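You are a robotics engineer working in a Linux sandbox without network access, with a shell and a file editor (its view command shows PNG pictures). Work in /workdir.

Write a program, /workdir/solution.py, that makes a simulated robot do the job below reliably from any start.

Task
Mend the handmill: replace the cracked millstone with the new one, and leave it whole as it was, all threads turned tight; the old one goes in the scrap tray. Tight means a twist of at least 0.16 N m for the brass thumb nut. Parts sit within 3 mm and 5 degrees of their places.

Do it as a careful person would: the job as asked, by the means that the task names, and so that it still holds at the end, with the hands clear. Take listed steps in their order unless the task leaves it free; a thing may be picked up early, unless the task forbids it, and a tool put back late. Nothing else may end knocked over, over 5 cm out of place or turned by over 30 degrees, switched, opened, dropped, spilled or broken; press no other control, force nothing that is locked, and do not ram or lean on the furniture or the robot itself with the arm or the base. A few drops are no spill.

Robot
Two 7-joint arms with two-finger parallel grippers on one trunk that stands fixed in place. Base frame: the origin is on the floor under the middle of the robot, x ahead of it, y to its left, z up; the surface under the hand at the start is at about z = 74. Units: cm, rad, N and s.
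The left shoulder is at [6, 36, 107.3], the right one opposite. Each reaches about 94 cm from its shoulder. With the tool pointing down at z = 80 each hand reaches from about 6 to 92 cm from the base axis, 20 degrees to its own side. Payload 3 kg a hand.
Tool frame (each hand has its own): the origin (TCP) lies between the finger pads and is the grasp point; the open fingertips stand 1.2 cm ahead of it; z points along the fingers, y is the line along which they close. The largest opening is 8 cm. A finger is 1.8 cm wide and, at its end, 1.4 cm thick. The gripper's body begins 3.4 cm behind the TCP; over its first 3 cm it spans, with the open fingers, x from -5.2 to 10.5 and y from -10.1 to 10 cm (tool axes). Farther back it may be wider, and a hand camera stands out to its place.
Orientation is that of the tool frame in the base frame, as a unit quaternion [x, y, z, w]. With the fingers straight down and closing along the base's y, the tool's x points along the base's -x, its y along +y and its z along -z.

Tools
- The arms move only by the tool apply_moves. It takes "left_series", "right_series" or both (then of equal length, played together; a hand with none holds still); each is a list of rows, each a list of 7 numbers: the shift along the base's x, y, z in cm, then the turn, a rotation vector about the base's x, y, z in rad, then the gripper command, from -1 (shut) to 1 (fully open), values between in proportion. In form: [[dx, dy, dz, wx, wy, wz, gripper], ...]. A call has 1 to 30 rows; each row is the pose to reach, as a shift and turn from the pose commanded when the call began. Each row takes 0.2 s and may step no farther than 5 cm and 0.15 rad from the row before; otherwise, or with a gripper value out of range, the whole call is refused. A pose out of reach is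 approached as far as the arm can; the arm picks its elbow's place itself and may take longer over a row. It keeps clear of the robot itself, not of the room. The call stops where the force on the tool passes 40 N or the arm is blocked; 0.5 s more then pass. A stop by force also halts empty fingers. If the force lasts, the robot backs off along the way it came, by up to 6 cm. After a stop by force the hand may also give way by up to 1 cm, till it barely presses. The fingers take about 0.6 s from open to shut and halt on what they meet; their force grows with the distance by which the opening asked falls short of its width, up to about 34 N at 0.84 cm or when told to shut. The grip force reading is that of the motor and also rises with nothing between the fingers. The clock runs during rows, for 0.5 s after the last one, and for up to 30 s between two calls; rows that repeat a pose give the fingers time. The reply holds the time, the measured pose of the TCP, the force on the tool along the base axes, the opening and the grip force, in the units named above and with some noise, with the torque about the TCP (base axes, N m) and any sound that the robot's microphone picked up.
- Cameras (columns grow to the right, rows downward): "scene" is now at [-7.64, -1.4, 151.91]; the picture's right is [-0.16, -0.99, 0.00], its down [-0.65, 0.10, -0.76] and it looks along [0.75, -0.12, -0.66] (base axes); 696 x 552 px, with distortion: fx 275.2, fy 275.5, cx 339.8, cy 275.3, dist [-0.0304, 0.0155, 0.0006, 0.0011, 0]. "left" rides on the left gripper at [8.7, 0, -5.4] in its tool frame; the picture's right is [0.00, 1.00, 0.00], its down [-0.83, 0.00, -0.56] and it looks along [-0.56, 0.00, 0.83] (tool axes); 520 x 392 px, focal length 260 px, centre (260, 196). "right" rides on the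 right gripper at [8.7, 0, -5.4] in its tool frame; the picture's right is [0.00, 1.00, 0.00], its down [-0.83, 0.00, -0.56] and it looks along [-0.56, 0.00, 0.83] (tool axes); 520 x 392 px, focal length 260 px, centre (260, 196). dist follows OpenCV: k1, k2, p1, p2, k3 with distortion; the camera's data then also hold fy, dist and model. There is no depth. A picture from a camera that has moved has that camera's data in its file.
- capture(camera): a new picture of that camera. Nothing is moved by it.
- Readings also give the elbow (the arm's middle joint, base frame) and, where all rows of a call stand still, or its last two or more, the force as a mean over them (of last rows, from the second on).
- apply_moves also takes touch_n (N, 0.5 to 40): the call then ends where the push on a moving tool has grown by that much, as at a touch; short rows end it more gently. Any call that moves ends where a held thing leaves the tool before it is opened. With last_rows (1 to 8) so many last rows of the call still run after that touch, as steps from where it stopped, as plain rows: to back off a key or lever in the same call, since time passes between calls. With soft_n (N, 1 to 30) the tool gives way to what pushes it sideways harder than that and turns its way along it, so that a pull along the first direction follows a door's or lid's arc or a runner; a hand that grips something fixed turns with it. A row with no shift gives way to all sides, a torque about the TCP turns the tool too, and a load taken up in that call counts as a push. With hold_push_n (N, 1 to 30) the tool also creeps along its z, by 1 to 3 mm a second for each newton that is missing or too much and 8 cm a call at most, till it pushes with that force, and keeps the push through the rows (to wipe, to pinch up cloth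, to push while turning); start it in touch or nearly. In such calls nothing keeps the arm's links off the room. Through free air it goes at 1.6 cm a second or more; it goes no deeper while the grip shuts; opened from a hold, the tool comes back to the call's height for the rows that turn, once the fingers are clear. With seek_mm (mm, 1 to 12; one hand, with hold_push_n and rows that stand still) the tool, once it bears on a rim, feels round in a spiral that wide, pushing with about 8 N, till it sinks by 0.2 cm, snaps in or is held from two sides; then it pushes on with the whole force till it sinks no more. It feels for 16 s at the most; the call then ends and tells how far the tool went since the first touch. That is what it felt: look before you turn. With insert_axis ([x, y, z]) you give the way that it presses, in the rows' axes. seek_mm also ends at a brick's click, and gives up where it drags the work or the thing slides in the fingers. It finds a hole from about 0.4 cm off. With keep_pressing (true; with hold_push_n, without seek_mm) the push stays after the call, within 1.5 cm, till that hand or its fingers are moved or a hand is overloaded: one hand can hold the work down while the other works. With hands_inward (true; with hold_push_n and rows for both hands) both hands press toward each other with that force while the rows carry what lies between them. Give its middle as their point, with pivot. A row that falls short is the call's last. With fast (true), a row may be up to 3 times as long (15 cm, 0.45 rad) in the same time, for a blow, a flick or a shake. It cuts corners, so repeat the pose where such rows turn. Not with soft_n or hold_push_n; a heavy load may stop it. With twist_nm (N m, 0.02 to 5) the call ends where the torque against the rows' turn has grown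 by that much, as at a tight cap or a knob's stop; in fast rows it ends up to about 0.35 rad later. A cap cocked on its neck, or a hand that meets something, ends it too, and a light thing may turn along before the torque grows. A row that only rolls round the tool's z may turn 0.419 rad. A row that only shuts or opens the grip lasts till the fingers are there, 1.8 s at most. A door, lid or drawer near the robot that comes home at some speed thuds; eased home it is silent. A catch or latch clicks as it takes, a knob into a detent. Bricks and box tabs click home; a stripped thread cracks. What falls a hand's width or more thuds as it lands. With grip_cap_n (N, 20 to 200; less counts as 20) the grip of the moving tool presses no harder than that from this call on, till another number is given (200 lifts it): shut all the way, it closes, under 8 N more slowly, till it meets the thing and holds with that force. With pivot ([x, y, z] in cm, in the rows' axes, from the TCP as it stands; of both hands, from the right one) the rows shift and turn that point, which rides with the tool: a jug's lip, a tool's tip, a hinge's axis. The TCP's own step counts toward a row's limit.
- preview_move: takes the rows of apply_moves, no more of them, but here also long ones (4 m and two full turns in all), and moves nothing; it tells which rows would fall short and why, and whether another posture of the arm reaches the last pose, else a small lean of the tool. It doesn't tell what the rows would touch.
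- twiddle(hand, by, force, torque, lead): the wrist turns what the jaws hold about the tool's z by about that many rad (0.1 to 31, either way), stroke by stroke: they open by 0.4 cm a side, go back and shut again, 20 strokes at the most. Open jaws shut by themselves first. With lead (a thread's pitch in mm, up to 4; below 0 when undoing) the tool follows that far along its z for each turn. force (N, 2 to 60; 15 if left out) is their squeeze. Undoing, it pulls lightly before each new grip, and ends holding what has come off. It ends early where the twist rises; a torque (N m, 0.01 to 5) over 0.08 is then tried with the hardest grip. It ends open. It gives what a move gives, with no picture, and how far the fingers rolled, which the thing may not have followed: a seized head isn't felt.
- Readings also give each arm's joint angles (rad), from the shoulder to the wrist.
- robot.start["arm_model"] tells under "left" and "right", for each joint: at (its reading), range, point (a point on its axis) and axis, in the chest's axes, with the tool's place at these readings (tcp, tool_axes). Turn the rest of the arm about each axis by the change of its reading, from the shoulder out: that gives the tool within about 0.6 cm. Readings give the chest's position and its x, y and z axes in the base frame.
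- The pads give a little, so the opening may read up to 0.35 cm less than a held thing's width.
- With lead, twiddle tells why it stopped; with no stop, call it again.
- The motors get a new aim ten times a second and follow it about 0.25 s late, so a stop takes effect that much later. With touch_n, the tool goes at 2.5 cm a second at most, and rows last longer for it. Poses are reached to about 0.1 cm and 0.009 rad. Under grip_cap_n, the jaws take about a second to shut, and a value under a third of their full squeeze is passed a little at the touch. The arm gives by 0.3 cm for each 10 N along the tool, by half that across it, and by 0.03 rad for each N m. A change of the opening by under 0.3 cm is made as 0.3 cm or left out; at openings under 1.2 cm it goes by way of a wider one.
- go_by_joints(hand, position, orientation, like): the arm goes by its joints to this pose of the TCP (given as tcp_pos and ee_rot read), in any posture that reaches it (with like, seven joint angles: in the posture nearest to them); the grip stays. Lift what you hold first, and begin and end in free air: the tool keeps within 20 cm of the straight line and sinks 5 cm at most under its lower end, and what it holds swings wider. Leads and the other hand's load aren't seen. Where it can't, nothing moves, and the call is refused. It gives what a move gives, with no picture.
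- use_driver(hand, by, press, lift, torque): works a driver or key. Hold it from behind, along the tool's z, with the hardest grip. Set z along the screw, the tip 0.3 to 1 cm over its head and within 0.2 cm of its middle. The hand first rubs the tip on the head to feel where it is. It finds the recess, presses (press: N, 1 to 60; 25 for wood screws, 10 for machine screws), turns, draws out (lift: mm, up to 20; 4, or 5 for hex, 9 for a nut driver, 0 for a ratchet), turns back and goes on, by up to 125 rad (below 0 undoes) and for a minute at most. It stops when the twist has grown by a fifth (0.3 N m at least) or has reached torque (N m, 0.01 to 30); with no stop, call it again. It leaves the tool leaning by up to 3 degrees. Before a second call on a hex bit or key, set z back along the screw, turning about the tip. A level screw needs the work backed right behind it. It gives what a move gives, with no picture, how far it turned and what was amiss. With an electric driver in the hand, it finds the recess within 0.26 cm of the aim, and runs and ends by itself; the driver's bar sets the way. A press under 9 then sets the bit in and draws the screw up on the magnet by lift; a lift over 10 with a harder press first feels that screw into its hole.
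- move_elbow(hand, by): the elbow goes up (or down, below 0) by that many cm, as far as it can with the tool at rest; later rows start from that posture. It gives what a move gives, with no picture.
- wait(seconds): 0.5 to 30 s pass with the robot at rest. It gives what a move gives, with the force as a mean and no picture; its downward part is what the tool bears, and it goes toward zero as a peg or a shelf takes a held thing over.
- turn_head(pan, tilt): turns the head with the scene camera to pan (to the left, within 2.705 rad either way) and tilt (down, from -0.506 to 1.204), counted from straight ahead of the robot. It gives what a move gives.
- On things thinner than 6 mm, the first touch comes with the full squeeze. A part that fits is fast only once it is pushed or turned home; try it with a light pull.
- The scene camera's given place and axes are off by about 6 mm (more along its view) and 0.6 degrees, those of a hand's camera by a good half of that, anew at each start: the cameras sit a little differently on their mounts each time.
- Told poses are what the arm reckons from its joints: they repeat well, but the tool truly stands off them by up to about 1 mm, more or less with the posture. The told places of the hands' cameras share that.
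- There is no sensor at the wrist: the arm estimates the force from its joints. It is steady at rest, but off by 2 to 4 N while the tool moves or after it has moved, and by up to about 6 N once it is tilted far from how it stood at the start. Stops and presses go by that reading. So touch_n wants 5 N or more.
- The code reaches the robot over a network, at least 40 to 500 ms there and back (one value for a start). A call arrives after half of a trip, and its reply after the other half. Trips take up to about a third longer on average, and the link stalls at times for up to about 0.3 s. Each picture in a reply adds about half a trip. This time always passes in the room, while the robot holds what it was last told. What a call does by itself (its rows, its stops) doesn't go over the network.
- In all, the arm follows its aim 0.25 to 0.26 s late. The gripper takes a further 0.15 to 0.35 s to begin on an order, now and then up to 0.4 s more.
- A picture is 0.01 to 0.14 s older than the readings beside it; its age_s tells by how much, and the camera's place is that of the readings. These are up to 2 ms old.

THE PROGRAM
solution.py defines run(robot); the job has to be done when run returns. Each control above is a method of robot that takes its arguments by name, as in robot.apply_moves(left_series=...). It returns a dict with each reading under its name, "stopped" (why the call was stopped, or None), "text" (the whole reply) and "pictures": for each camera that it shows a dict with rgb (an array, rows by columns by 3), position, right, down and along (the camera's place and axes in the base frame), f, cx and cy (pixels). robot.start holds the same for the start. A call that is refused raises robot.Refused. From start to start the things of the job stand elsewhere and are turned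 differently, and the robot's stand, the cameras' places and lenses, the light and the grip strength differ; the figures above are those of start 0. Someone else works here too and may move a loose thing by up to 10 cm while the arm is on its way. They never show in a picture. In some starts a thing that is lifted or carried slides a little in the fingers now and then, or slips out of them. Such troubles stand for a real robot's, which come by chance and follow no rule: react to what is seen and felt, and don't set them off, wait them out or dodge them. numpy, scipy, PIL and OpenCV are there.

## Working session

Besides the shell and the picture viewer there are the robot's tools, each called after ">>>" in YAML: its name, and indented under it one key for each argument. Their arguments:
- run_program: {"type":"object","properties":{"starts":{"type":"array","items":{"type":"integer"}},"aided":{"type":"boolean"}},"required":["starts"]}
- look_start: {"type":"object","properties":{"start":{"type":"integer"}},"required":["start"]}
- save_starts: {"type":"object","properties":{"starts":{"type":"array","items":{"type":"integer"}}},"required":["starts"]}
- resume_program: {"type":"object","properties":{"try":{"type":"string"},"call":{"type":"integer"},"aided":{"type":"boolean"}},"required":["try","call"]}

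Start 0 reads:
t: 0.0
left_tcp_pos: [49.83, 21.33, 113.98]
left_ee_rot: [0.0, 1.0, 0.0, 0.001]
left_contact_force: [0.0, 0.0, 0.0]
left_ft_torque: [0.0, 0.0, 0.0]
left_grip_width: 7.99
left_gripper_force: 0.1
left_joint angles: [0.154, -0.305, 0.152, 2.22, 0.049, 1.223, 0.283]
left_elbow: [4.1, 35.01, 139.89]
right_tcp_pos: [56.48, -29.97, 110.76]
right_ee_rot: [0.0, 1.0, 0.0, 0.0]
right_contact_force: [0.0, 0.0, 0.0]
right_ft_torque: [0.0, 0.0, 0.0]
right_grip_width: 7.99
right_gripper_force: 0.1
right_joint angles: [0.054, -0.143, 0.061, 2.138, 0.009, 1.147, 0.112]
right_elbow: [9.6, -35.31, 139.8]
chest position: [-0.01, -0.02, 107.29]
chest axes: [[1.0, 0.0, 0.0], [0.0, 1.0, 0.0], [0.0, 0.0, 1.0]]
head pan, tilt: [-0.159, 0.714]
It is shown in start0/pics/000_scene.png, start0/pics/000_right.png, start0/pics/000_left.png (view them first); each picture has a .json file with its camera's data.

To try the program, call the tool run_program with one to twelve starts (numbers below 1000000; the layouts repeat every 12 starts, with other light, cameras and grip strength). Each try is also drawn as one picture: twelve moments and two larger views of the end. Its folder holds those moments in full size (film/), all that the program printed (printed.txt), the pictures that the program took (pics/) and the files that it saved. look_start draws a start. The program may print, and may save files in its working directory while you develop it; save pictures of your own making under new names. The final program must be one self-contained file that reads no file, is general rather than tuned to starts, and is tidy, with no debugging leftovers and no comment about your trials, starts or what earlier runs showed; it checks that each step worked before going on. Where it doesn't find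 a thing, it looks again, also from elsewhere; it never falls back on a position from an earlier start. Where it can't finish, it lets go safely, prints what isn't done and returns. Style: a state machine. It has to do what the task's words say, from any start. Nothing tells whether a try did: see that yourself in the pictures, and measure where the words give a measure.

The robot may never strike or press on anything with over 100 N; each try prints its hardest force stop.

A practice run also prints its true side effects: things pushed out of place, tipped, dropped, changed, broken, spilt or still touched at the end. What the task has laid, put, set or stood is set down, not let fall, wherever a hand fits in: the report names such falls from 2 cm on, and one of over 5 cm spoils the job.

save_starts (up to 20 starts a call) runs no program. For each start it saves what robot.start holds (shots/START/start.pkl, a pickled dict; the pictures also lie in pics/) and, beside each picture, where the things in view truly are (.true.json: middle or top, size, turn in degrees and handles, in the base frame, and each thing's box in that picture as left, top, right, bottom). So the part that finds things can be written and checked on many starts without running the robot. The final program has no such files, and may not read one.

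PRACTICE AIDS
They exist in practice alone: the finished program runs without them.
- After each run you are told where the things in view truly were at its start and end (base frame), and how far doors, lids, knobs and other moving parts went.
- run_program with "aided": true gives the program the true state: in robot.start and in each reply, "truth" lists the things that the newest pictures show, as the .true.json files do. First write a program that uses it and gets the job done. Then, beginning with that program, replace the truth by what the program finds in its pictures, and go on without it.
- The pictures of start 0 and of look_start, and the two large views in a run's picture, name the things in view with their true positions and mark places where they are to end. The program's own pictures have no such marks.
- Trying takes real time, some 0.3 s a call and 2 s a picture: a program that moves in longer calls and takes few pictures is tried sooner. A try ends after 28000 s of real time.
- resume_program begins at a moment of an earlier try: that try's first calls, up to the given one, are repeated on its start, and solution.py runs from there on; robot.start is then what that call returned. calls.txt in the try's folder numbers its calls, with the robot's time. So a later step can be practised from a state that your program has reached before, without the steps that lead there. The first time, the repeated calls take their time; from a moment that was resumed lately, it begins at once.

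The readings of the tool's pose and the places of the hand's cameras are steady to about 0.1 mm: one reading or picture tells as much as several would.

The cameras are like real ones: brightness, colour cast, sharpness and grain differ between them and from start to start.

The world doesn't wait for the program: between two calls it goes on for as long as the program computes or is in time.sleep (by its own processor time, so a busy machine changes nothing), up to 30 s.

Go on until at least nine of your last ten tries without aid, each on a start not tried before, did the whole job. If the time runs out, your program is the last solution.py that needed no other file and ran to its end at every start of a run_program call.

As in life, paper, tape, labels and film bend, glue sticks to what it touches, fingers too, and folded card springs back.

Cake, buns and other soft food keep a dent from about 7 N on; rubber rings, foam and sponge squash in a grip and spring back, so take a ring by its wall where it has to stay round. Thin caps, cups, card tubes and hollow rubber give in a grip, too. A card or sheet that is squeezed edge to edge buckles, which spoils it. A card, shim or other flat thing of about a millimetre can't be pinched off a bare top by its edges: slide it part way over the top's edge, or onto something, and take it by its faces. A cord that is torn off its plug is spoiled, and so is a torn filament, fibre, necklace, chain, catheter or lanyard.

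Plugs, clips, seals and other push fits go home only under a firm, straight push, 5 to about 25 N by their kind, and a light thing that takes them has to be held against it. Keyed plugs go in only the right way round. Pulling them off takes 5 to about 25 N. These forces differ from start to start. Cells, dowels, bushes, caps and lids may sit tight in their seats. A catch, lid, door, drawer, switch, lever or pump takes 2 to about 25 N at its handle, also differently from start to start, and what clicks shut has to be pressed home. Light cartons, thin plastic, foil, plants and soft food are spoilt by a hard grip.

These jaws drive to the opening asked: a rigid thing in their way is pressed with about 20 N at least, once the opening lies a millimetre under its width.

```bash
cd /workdir && ls -laR . | head -50 && cat start0/pics/*.json && nproc && python3 -c "import cv2, numpy, scipy; print(cv2.__version__, numpy.__version__, scipy.__version__)"
```

```text
.:
total 16
drwxr-xr-x  4 agent agent 4096 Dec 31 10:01 .
drwxr-xr-x 22 root  root  4096 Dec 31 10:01 ..
drwxr-xr-x  2 agent agent 4096 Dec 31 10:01 pics
drwxr-xr-x  3 agent agent 4096 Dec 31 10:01 start0

./pics:
total 8
drwxr-xr-x 2 agent agent 4096 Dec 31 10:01 .
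drwxr-xr-x 4 agent agent 4096 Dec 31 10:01 ..

./start0:
total 12
drwxr-xr-x 3 agent agent 4096 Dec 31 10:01 .
drwxr-xr-x 4 agent agent 4096 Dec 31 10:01 ..
drwxr-xr-x 2 agent agent 4096 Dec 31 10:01 pics

./start0/pics:
total 1040
drwxr-xr-x 2 agent agent   4096 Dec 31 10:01 .
drwxr-xr-x 3 agent agent   4096 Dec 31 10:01 ..
-rw-r--r-- 1 agent agent    192 Jan  1  1970 000_left.json
-rw-r--r-- 1 agent agent 299985 Jan  1  1970 000_left.png
-rw-r--r-- 1 agent agent    194 Jan  1  1970 000_right.json
-rw-r--r-- 1 agent agent 254081 Jan  1  1970 000_right.png
-rw-r--r-- 1 agent agent    272 Jan  1  1970 000_scene.json
-rw-r--r-- 1 agent agent 479407 Jan  1  1970 000_scene.png
{"position": [41.23, 21.42, 119.24], "right": [0.0013, 1.0, -0.0004], "down": [0.8258, -0.0008, 0.564], "along": [0.564, -0.001, -0.8258], "f": 259.8, "cx": 260.0, "cy": 196.0, "age_s": 0.042}{"position": [47.79, -29.9, 116.09], "right": [0.0011, 1.0, -0.0004], "down": [0.8267, -0.0006, 0.5625], "along": [0.5625, -0.001, -0.8267], "f": 259.8, "cx": 260.0, "cy": 196.0, "age_s": 0.032}{"position": [-7.64, -1.4, 151.91], "right": [-0.1581, -0.9874, 0.0], "down": [-0.647, 0.1036, -0.7555], "along": [0.746, -0.1194, -0.6552], "f": 275.2, "cx": 339.8, "cy": 275.3, "fy": 275.5, "dist": [-0.0304, 0.0155, 0.0006, 0.0011, 0], "model": "radial", "age_s": 0.044}2
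4.12.0 2.3.5 1.16.1
```

View /workdir/start0/pics/000_scene.png

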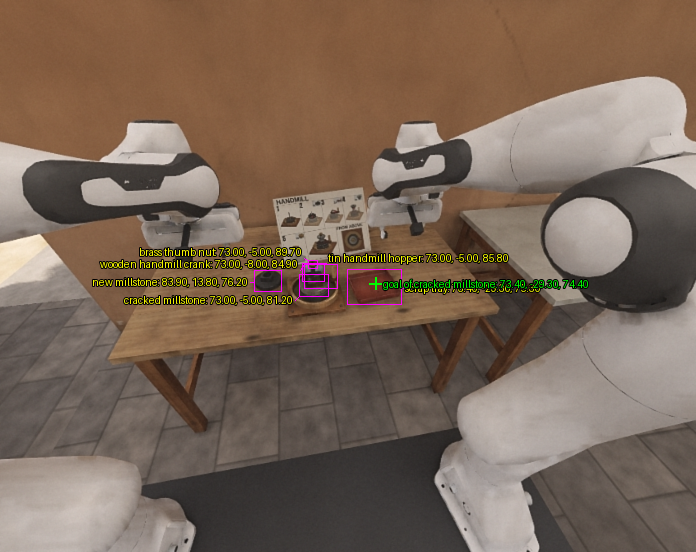

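View /workdir/start0/pics/000_right.png

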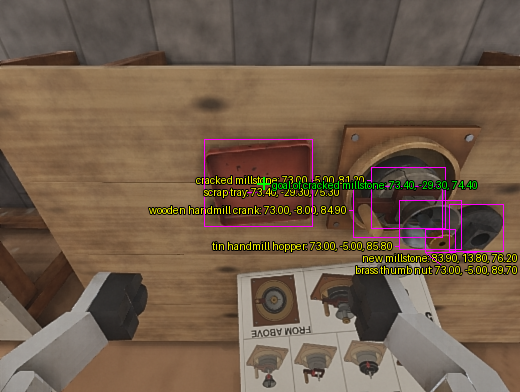

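View /workdir/start0/pics/000_left.png

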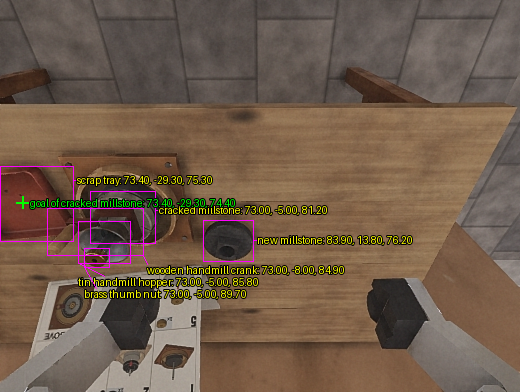

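>>> save_starts:
  starts: [0,1,2,3,4,5,6,7,8,9,10,11]

```text
shots/0: start.pkl, pics/000_scene.true.json, pics/000_right.true.json, pics/000_left.true.json
shots/1: start.pkl, pics/000_scene.true.json, pics/000_right.true.json, pics/000_left.true.json
shots/2: start.pkl, pics/000_scene.true.json, pics/000_right.true.json, pics/000_left.true.json
shots/3: start.pkl, pics/000_scene.true.json, pics/000_right.true.json, pics/000_left.true.json
shots/4: start.pkl, pics/000_scene.true.json, pics/000_right.true.json, pics/000_left.true.json
shots/5: start.pkl, pics/000_scene.true.json, pics/000_right.true.json, pics/000_left.true.json
shots/6: start.pkl, pics/000_scene.true.json, pics/000_right.true.json, pics/000_left.true.json
shots/7: start.pkl, pics/000_scene.true.json, pics/000_right.true.json, pics/000_left.true.json
shots/8: start.pkl, pics/000_scene.true.json, pics/000_right.true.json, pics/000_left.true.json
shots/9: start.pkl, pics/000_scene.true.json, pics/000_right.true.json, pics/000_left.true.json
shots/10: start.pkl, pics/000_scene.true.json, pics/000_right.true.json, pics/000_left.true.json
shots/11: start.pkl, pics/000_scene.true.json, pics/000_right.true.json, pics/000_left.true.json
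```

```bash
cd /workdir && ls shots/0 shots/0/pics && cat shots/0/pics/000_scene.true.json && python3 -c "
import pickle
s=pickle.load(open('shots/0/start.pkl','rb'))
for k,v in s.items():
    if k=='pictures':
        for c,p in v.items(): print(c,{a:(b if a!='rgb' else b.shape) for a,b in p.items()})
    else: print(k,':',v)
"
```

```text
shots/0:
pics
start.pkl

shots/0/pics:
000_left.json
000_left.png
000_left.true.json
000_right.json
000_right.png
000_right.true.json
000_scene.json
000_scene.png
000_scene.true.json
{"time_s": 0.0, "things": [{"name": "new millstone", "centre": [83.9, 13.8, 76.2], "size": [11.2, 11.2, 4.4], "yaw": 167.0, "tilt": 0, "foot_top_z": [74.0, 78.4], "box": [254, 270, 281, 291]}, {"name": "wooden handmill crank", "centre": [73.0, -8.0, 84.9], "size": [12.5, 6.6, 7.5], "yaw": -90.0, "tilt": 0, "foot_top_z": [81.2, 88.7], "box": [304, 264, 337, 288]}, {"name": "tin handmill hopper", "centre": [73.0, -5.0, 85.8], "size": [8.4, 8.4, 6.0], "yaw": -90.0, "tilt": 0, "foot_top_z": [82.8, 88.8], "box": [302, 263, 324, 281]}, {"name": "brass thumb nut", "centre": [73.0, -5.0, 89.7], "size": [3.2, 3.2, 1.7], "yaw": -90.0, "tilt": 0, "foot_top_z": [88.9, 90.6], "box": [308, 260, 317, 268]}, {"name": "cracked millstone", "centre": [73.0, -5.0, 81.2], "size": [11.2, 11.2, 4.4], "yaw": -90.0, "tilt": 0, "foot_top_z": [79.0, 83.4], "box": [299, 274, 328, 296]}, {"name": "scrap", "top": [73.4, -29.3, 74.4], "size": [17.4, 15.4], "yaw": -84.0}, {"name": "scrap tray", "centre": [73.4, -29.3, 75.3], "size": [18.0, 16.0, 2.6], "yaw": -84.0, "tilt": 0, "foot_top_z": [74.0, 76.6], "box": [347, 269, 401, 304]}]}stopped : None
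text : t: 0.0
left_tcp_pos: [49.83, 21.33, 113.98]
left_ee_rot: [0.0, 1.0, 0.0, 0.001]
left_contact_force: [0.0, 0.0, 0.0]
left_ft_torque: [0.0, 0.0, 0.0]
left_grip_width: 7.99
left_gripper_force: 0.1
left_joint angles: [0.154, -0.305, 0.152, 2.22, 0.049, 1.223, 0.283]
left_elbow: [4.1, 35.01, 139.89]
right_tcp_pos: [56.48, -29.97, 110.76]
right_ee_rot: [0.0, 1.0, 0.0, 0.0]
right_contact_force: [0.0, 0.0, 0.0]
right_ft_torque: [0.0, 0.0, 0.0]
right_grip_width: 7.99
right_gripper_force: 0.1
right_joint angles: [0.054, -0.143, 0.061, 2.138, 0.009, 1.147, 0.112]
right_elbow: [9.6, -35.31, 139.8]
chest position: [-0.01, -0.02, 107.29]
chest axes: [[1.0, 0.0, 0.0], [0.0, 1.0, 0.0], [0.0, 0.0, 1.0]]
head pan, tilt: [-0.159, 0.714]
t : 0.0
left_tcp_pos : [49.83, 21.33, 113.98]
left_ee_rot : [0.0, 1.0, 0.0, 0.001]
left_contact_force : [0.0, 0.0, 0.0]
left_ft_torque : [0.0, 0.0, 0.0]
left_grip_width : 7.99
left_gripper_force : 0.1
left_joint angles : [0.154, -0.305, 0.152, 2.22, 0.049, 1.223, 0.283]
left_elbow : [4.1, 35.01, 139.89]
right_tcp_pos : [56.48, -29.97, 110.76]
right_ee_rot : [0.0, 1.0, 0.0, 0.0]
right_contact_force : [0.0, 0.0, 0.0]
right_ft_torque : [0.0, 0.0, 0.0]
right_grip_width : 7.99
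right_gripper_force : 0.1
right_joint angles : [0.054, -0.143, 0.061, 2.138, 0.009, 1.147, 0.112]
right_elbow : [9.6, -35.31, 139.8]
chest position : [-0.01, -0.02, 107.29]
chest axes : [[1.0, 0.0, 0.0], [0.0, 1.0, 0.0], [0.0, 0.0, 1.0]]
head pan, tilt : [-0.159, 0.714]
scene {'position': array([ -7.64,  -1.4 , 151.91]), 'right': array([-0.1581, -0.9874,  0.    ]), 'down': array([-0.647 ,  0.1036, -0.7555]), 'along': array([ 0.746 , -0.1194, -0.6552]), 'f': 275.2, 'cx': 339.8, 'cy': 275.3, 'fy': 275.5, 'dist': array([-0.0304,  0.0155,  0.0006,  0.0011,  0.    ]), 'model': 'radial', 'age_s': 0.044, 'rgb': (552, 696, 3)}
right {'position': array([ 47.79, -29.9 , 116.09]), 'right': array([ 1.1e-03,  1.0e+00, -4.0e-04]), 'down': array([ 8.267e-01, -6.000e-04,  5.625e-01]), 'along': array([ 0.5625, -0.001 , -0.8267]), 'f': 259.8, 'cx': 260.0, 'cy': 196.0, 'age_s': 0.032, 'rgb': (392, 520, 3)}
left {'position': array([ 41.23,  21.42, 119.24]), 'right': array([ 1.3e-03,  1.0e+00, -4.0e-04]), 'down': array([ 8.258e-01, -8.000e-04,  5.640e-01]), 'along': array([ 0.564 , -0.001 , -0.8258]), 'f': 259.8, 'cx': 260.0, 'cy': 196.0, 'age_s': 0.042, 'rgb': (392, 520, 3)}
arm_model : {'left': {'at': [0.15429, -0.30613, 0.15167, 2.21936, 0.04835, 1.22417, 0.28292], 'range': [[-2.86234, 2.86234], [-1.72788, 1.72788], [-2.86234, 2.86234], [0.10472, 3.03687], [-2.86234, 2.86234], [-0.57596, 3.12414], [-3.64774, 2.07694]], 'point': [[6.0, 36.0, 0.0], [6.0, 36.0, 0.0], [-3.41, 37.46, 30.13], [4.08, 35.04, 32.59], [41.35, 23.8, 27.34], [41.35, 23.8, 27.34], [49.81, 21.34, 16.66]], 'axis': [[0.0, 0.0, -1.0], [0.1537, 0.9881, 0.0], [0.2978, -0.0463, -0.9535], [0.2943, 0.9546, 0.0455], [-0.9036, 0.2624, 0.3385], [0.2789, 0.9603, 0.0], [-0.0013, 0.0004, 1.0]], 'slides': [False, False, False, False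, False, False, False], 'tcp': [49.83, 21.34, 6.66], 'tool_axes': [[-1.0, -0.0002, -0.0013], [-0.0002, 1.0, -0.0004], [0.0013, -0.0004, -1.0]]}, 'right': {'at': [0.0548, -0.14382, 0.06126, 2.13873, 0.0096, 1.14651, 0.111], 'range': [[-2.86234, 2.86234], [-1.72788, 1.72788], [-2.86234, 2.86234], [0.10472, 3.03687], [-2.86234, 2.86234], [-0.57596, 3.12414], [-3.64774, 2.07694]], 'point': [[6.0, -36.0, 0.0], [6.0, -36.0, 0.0], [1.48, -36.25, 31.27], [9.59, -35.3, 32.45], [47.73, -30.95, 24.16], [47.73, -30.95, 24.16], [56.48, -29.98, 13.46]], 'axis': [[0.0, 0.0, 1.0], [-0.0547, 0.9985, 0.0], [-0.143, -0.0078, 0.9897], [-0.115, 0.9933, -0.0088], [0.9056, 0.1013, -0.4118], [-0.1111, 0.9938, 0.0], [-0.0002, -0.0001, -1.0]], 'slides': [False, False, False, False, False, False, False], 'tcp': [56.47, -29.98, 3.46], 'tool_axes': [[-1.0, -0.0003, 0.0002], [-0.0003, 1.0, -0.0001], [-0.0002, -0.0001, -1.0]]}}
```

```bash
cd /workdir && python3 -c "
import json,pickle
for i in range(12):
    s=pickle.load(open(f'shots/{i}/start.pkl','rb'))
    print('==',i,s['left_tcp_pos'],s['right_tcp_pos'],s['head pan, tilt'],s['chest position'])
    seen={}
    for c in ['scene','left','right']:
        for t in json.load(open(f'shots/{i}/pics/000_{c}.true.json'))['things']:
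            seen[t['name']]=t
    for n,t in sorted(seen.items()):
        print('  ',n,t.get('centre',t.get('top')),t['size'],t['yaw'],t.get('foot_top_z'))
"
python3 -c "
from PIL import Image
for k in range(3):
    W=Image.new('RGB',(696+1040,552*4))
    for j in range(4):
        i=k*4+j
        W.paste(Image.open(f'/workdir/shots/{i}/pics/000_scene.png'),(0,552*j))
        W.paste(Image.open(f'/workdir/shots/{i}/pics/000_right.png'),(696,552*j))
        W.paste(Image.open(f'/workdir/shots/{i}/pics/000_left.png'),(696+520,552*j))
    W.save(f'/tmp/m{k}.png')
"
```

```text
== 0 [49.83, 21.33, 113.98] [56.48, -29.97, 110.76] [-0.159, 0.714] [-0.01, -0.02, 107.29]
   brass thumb nut [73.0, -5.0, 89.7] [3.2, 3.2, 1.7] -90.0 [88.9, 90.6]
   cracked millstone [73.0, -5.0, 81.2] [11.2, 11.2, 4.4] -90.0 [79.0, 83.4]
   new millstone [83.9, 13.8, 76.2] [11.2, 11.2, 4.4] 167.0 [74.0, 78.4]
   scrap [73.4, -29.3, 74.4] [17.4, 15.4] -84.0 None
   scrap tray [73.4, -29.3, 75.3] [18.0, 16.0, 2.6] -84.0 [74.0, 76.6]
   tin handmill hopper [73.0, -5.0, 85.8] [8.4, 8.4, 6.0] -90.0 [82.8, 88.8]
   wooden handmill crank [73.0, -8.0, 84.9] [12.5, 6.6, 7.5] -90.0 [81.2, 88.7]
== 1 [49.73, 33.96, 115.32] [62.74, -16.94, 118.15] [0.124, 0.707] [0.01, 0.0, 107.32]
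   brass thumb nut [73.0, 10.0, 89.7] [3.2, 3.2, 1.7] -90.0 [88.9, 90.6]
   cracked millstone [73.0, 10.0, 81.2] [11.2, 11.2, 4.4] -90.0 [79.0, 83.4]
   new millstone [75.7, 37.1, 76.2] [11.2, 11.2, 4.4] 8.0 [74.0, 78.4]
   scrap [81.2, -20.4, 74.4] [17.4, 15.4] -95.0 None
   tin handmill hopper [73.0, 10.0, 85.8] [8.4, 8.4, 6.0] -90.0 [82.8, 88.8]
   wooden handmill crank [73.0, 7.0, 84.9] [12.5, 6.6, 7.5] -90.0 [81.2, 88.7]
== 2 [56.05, 28.18, 112.43] [64.21, -23.22, 109.94] [-0.023, 0.735] [0.01, -0.01, 107.3]
   brass thumb nut [73.0, 0.0, 89.7] [3.2, 3.2, 1.7] -90.0 [88.9, 90.6]
   cracked millstone [73.0, 0.0, 81.2] [11.2, 11.2, 4.4] -90.0 [79.0, 83.4]
   new millstone [65.1, 21.5, 76.2] [11.2, 11.2, 4.4] 154.0 [74.0, 78.4]
   scrap [76.7, -25.0, 74.4] [17.4, 15.4] -117.0 None
   scrap tray [76.7, -25.0, 75.3] [18.0, 16.0, 2.6] -117.0 [74.0, 76.6]
   tin handmill hopper [73.0, 0.0, 85.8] [8.4, 8.4, 6.0] -90.0 [82.8, 88.8]
   wooden handmill crank [73.0, -3.0, 84.9] [12.5, 6.6, 7.5] -90.0 [81.2, 88.7]
== 3 [60.26, 20.72, 117.16] [62.63, -23.69, 114.0] [0.031, 0.717] [0.01, -0.01, 107.31]
   brass thumb nut [73.0, 0.0, 89.7] [3.2, 3.2, 1.7] -90.0 [88.9, 90.6]
   cracked millstone [73.0, 0.0, 81.2] [11.2, 11.2, 4.4] -90.0 [79.0, 83.4]
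   new millstone [73.1, 25.9, 76.2] [11.2, 11.2, 4.4] -154.0 [74.0, 78.4]
   scrap [78.0, -21.7, 74.4] [17.4, 15.4] -87.0 None
   scrap tray [78.0, -21.7, 75.3] [18.0, 16.0, 2.6] -87.0 [74.0, 76.6]
   tin handmill hopper [73.0, 0.0, 85.8] [8.4, 8.4, 6.0] -90.0 [82.8, 88.8]
   wooden handmill crank [73.0, -3.0, 84.9] [12.5, 6.6, 7.5] -90.0 [81.2, 88.7]
== 4 [46.37, 23.28, 110.92] [54.9, -26.41, 112.88] [-0.07, 0.747] [0.01, -0.01, 107.31]
   brass thumb nut [73.0, 0.0, 89.7] [3.2, 3.2, 1.7] -90.0 [88.9, 90.6]
   cracked millstone [73.0, 0.0, 81.2] [11.2, 11.2, 4.4] -90.0 [79.0, 83.4]
   new millstone [67.0, 22.8, 76.2] [11.2, 11.2, 4.4] -60.0 [74.0, 78.4]
   scrap [70.7, -30.0, 74.4] [17.4, 15.4] -89.0 None
   scrap tray [70.7, -30.0, 75.3] [18.0, 16.0, 2.6] -89.0 [74.0, 76.6]
   tin handmill hopper [73.0, 0.0, 85.8] [8.4, 8.4, 6.0] -90.0 [82.8, 88.8]
   wooden handmill crank [73.0, -3.0, 84.9] [12.5, 6.6, 7.5] -90.0 [81.2, 88.7]
== 5 [66.33, 17.48, 116.08] [51.89, -35.45, 111.04] [-0.148, 0.703] [0.0, -0.0, 107.29]
   brass thumb nut [73.0, -10.0, 89.7] [3.2, 3.2, 1.7] -90.0 [88.9, 90.6]
   cracked millstone [73.0, -10.0, 81.2] [11.2, 11.2, 4.4] -90.0 [79.0, 83.4]
   new millstone [78.3, 10.0, 76.2] [11.2, 11.2, 4.4] 59.0 [74.0, 78.4]
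   scrap [73.8, -40.4, 74.4] [17.4, 15.4] -94.0 None
   scrap tray [73.8, -40.4, 75.3] [18.0, 16.0, 2.6] -94.0 [74.0, 76.6]
   tin handmill hopper [73.0, -10.0, 85.8] [8.4, 8.4, 6.0] -90.0 [82.8, 88.8]
   wooden handmill crank [73.0, -13.0, 84.9] [12.5, 6.6, 7.5] -90.0 [81.2, 88.7]
== 6 [46.83, 26.4, 114.26] [54.71, -12.86, 118.47] [0.143, 0.759] [0.0, 0.01, 107.29]
   brass thumb nut [73.0, 10.0, 89.7] [3.2, 3.2, 1.7] -90.0 [88.9, 90.6]
   cracked millstone [73.0, 10.0, 81.2] [11.2, 11.2, 4.4] -90.0 [79.0, 83.4]
   new millstone [67.4, 32.2, 76.2] [11.2, 11.2, 4.4] 50.0 [74.0, 78.4]
   scrap [75.0, -16.7, 74.4] [17.4, 15.4] -71.0 None
   tin handmill hopper [73.0, 10.0, 85.8] [8.4, 8.4, 6.0] -90.0 [82.8, 88.8]
   wooden handmill crank [73.0, 7.0, 84.9] [12.5, 6.6, 7.5] -90.0 [81.2, 88.7]
== 7 [59.14, 26.65, 118.83] [56.72, -25.3, 108.81] [0.026, 0.644] [0.0, -0.01, 107.3]
   brass thumb nut [78.0, 5.0, 89.7] [3.2, 3.2, 1.7] -90.0 [88.9, 90.6]
   cracked millstone [78.0, 5.0, 81.2] [11.2, 11.2, 4.4] -90.0 [79.0, 83.4]
   new millstone [71.6, 25.9, 76.2] [11.2, 11.2, 4.4] -49.0 [74.0, 78.4]
   scrap [73.5, -24.5, 74.4] [17.4, 15.4] -64.0 None
   scrap tray [73.5, -24.5, 75.3] [18.0, 16.0, 2.6] -64.0 [74.0, 76.6]
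   tin handmill hopper [78.0, 5.0, 85.8] [8.4, 8.4, 6.0] -90.0 [82.8, 88.8]
   wooden handmill crank [78.0, 2.0, 84.9] [12.5, 6.6, 7.5] -90.0 [81.2, 88.7]
== 8 [48.57, 19.7, 113.13] [51.88, -26.86, 113.42] [-0.002, 0.78] [0.0, 0.0, 107.29]
   brass thumb nut [73.0, 0.0, 89.7] [3.2, 3.2, 1.7] -90.0 [88.9, 90.6]
   cracked millstone [73.0, 0.0, 81.2] [11.2, 11.2, 4.4] -90.0 [79.0, 83.4]
   new millstone [67.9, 21.0, 76.2] [11.2, 11.2, 4.4] 11.0 [74.0, 78.4]
   scrap [67.1, -24.6, 74.4] [17.4, 15.4] -82.0 None
   scrap tray [67.1, -24.6, 75.3] [18.0, 16.0, 2.6] -82.0 [74.0, 76.6]
   tin handmill hopper [73.0, 0.0, 85.8] [8.4, 8.4, 6.0] -90.0 [82.8, 88.8]
   wooden handmill crank [73.0, -3.0, 84.9] [12.5, 6.6, 7.5] -90.0 [81.2, 88.7]
== 9 [61.28, 31.76, 108.29] [60.56, -32.55, 111.46] [0.079, 0.787] [-0.0, 0.0, 107.31]
   brass thumb nut [73.0, 0.0, 89.7] [3.2, 3.2, 1.7] -90.0 [88.9, 90.6]
   cracked millstone [73.0, 0.0, 81.2] [11.2, 11.2, 4.4] -90.0 [79.0, 83.4]
   new millstone [67.0, 29.8, 76.2] [11.2, 11.2, 4.4] -54.0 [74.0, 78.4]
   scrap [82.2, -28.6, 74.4] [17.4, 15.4] -59.0 None
   scrap tray [82.2, -28.6, 75.3] [18.0, 16.0, 2.6] -59.0 [74.0, 76.6]
   tin handmill hopper [73.0, 0.0, 85.8] [8.4, 8.4, 6.0] -90.0 [82.8, 88.8]
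   wooden handmill crank [73.0, -3.0, 84.9] [12.5, 6.6, 7.5] -90.0 [81.2, 88.7]
== 10 [59.51, 22.52, 115.75] [49.05, -20.15, 111.05] [-0.086, 0.745] [-0.02, 0.01, 107.31]
   brass thumb nut [73.0, 0.0, 89.7] [3.2, 3.2, 1.7] -90.0 [88.9, 90.6]
   cracked millstone [73.0, 0.0, 81.2] [11.2, 11.2, 4.4] -90.0 [79.0, 83.4]
   new millstone [66.0, 25.4, 76.2] [11.2, 11.2, 4.4] 84.0 [74.0, 78.4]
   scrap [72.1, -27.0, 74.4] [17.4, 15.4] -61.0 None
   scrap tray [72.1, -27.0, 75.3] [18.0, 16.0, 2.6] -61.0 [74.0, 76.6]
   tin handmill hopper [73.0, 0.0, 85.8] [8.4, 8.4, 6.0] -90.0 [82.8, 88.8]
   wooden handmill crank [73.0, -3.0, 84.9] [12.5, 6.6, 7.5] -90.0 [81.2, 88.7]
== 11 [57.4, 25.0, 110.45] [62.53, -22.13, 117.84] [0.082, 0.766] [0.01, -0.01, 107.31]
   brass thumb nut [73.0, 5.0, 89.7] [3.2, 3.2, 1.7] -90.0 [88.9, 90.6]
   cracked millstone [73.0, 5.0, 81.2] [11.2, 11.2, 4.4] -90.0 [79.0, 83.4]
   new millstone [74.2, 33.2, 76.2] [11.2, 11.2, 4.4] 133.0 [74.0, 78.4]
   scrap [67.0, -25.4, 74.4] [17.4, 15.4] -76.0 None
   scrap tray [67.0, -25.4, 75.3] [18.0, 16.0, 2.6] -76.0 [74.0, 76.6]
   tin handmill hopper [73.0, 5.0, 85.8] [8.4, 8.4, 6.0] -90.0 [82.8, 88.8]
   wooden handmill crank [73.0, 2.0, 84.9] [12.5, 6.6, 7.5] -90.0 [81.2, 88.7]
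```

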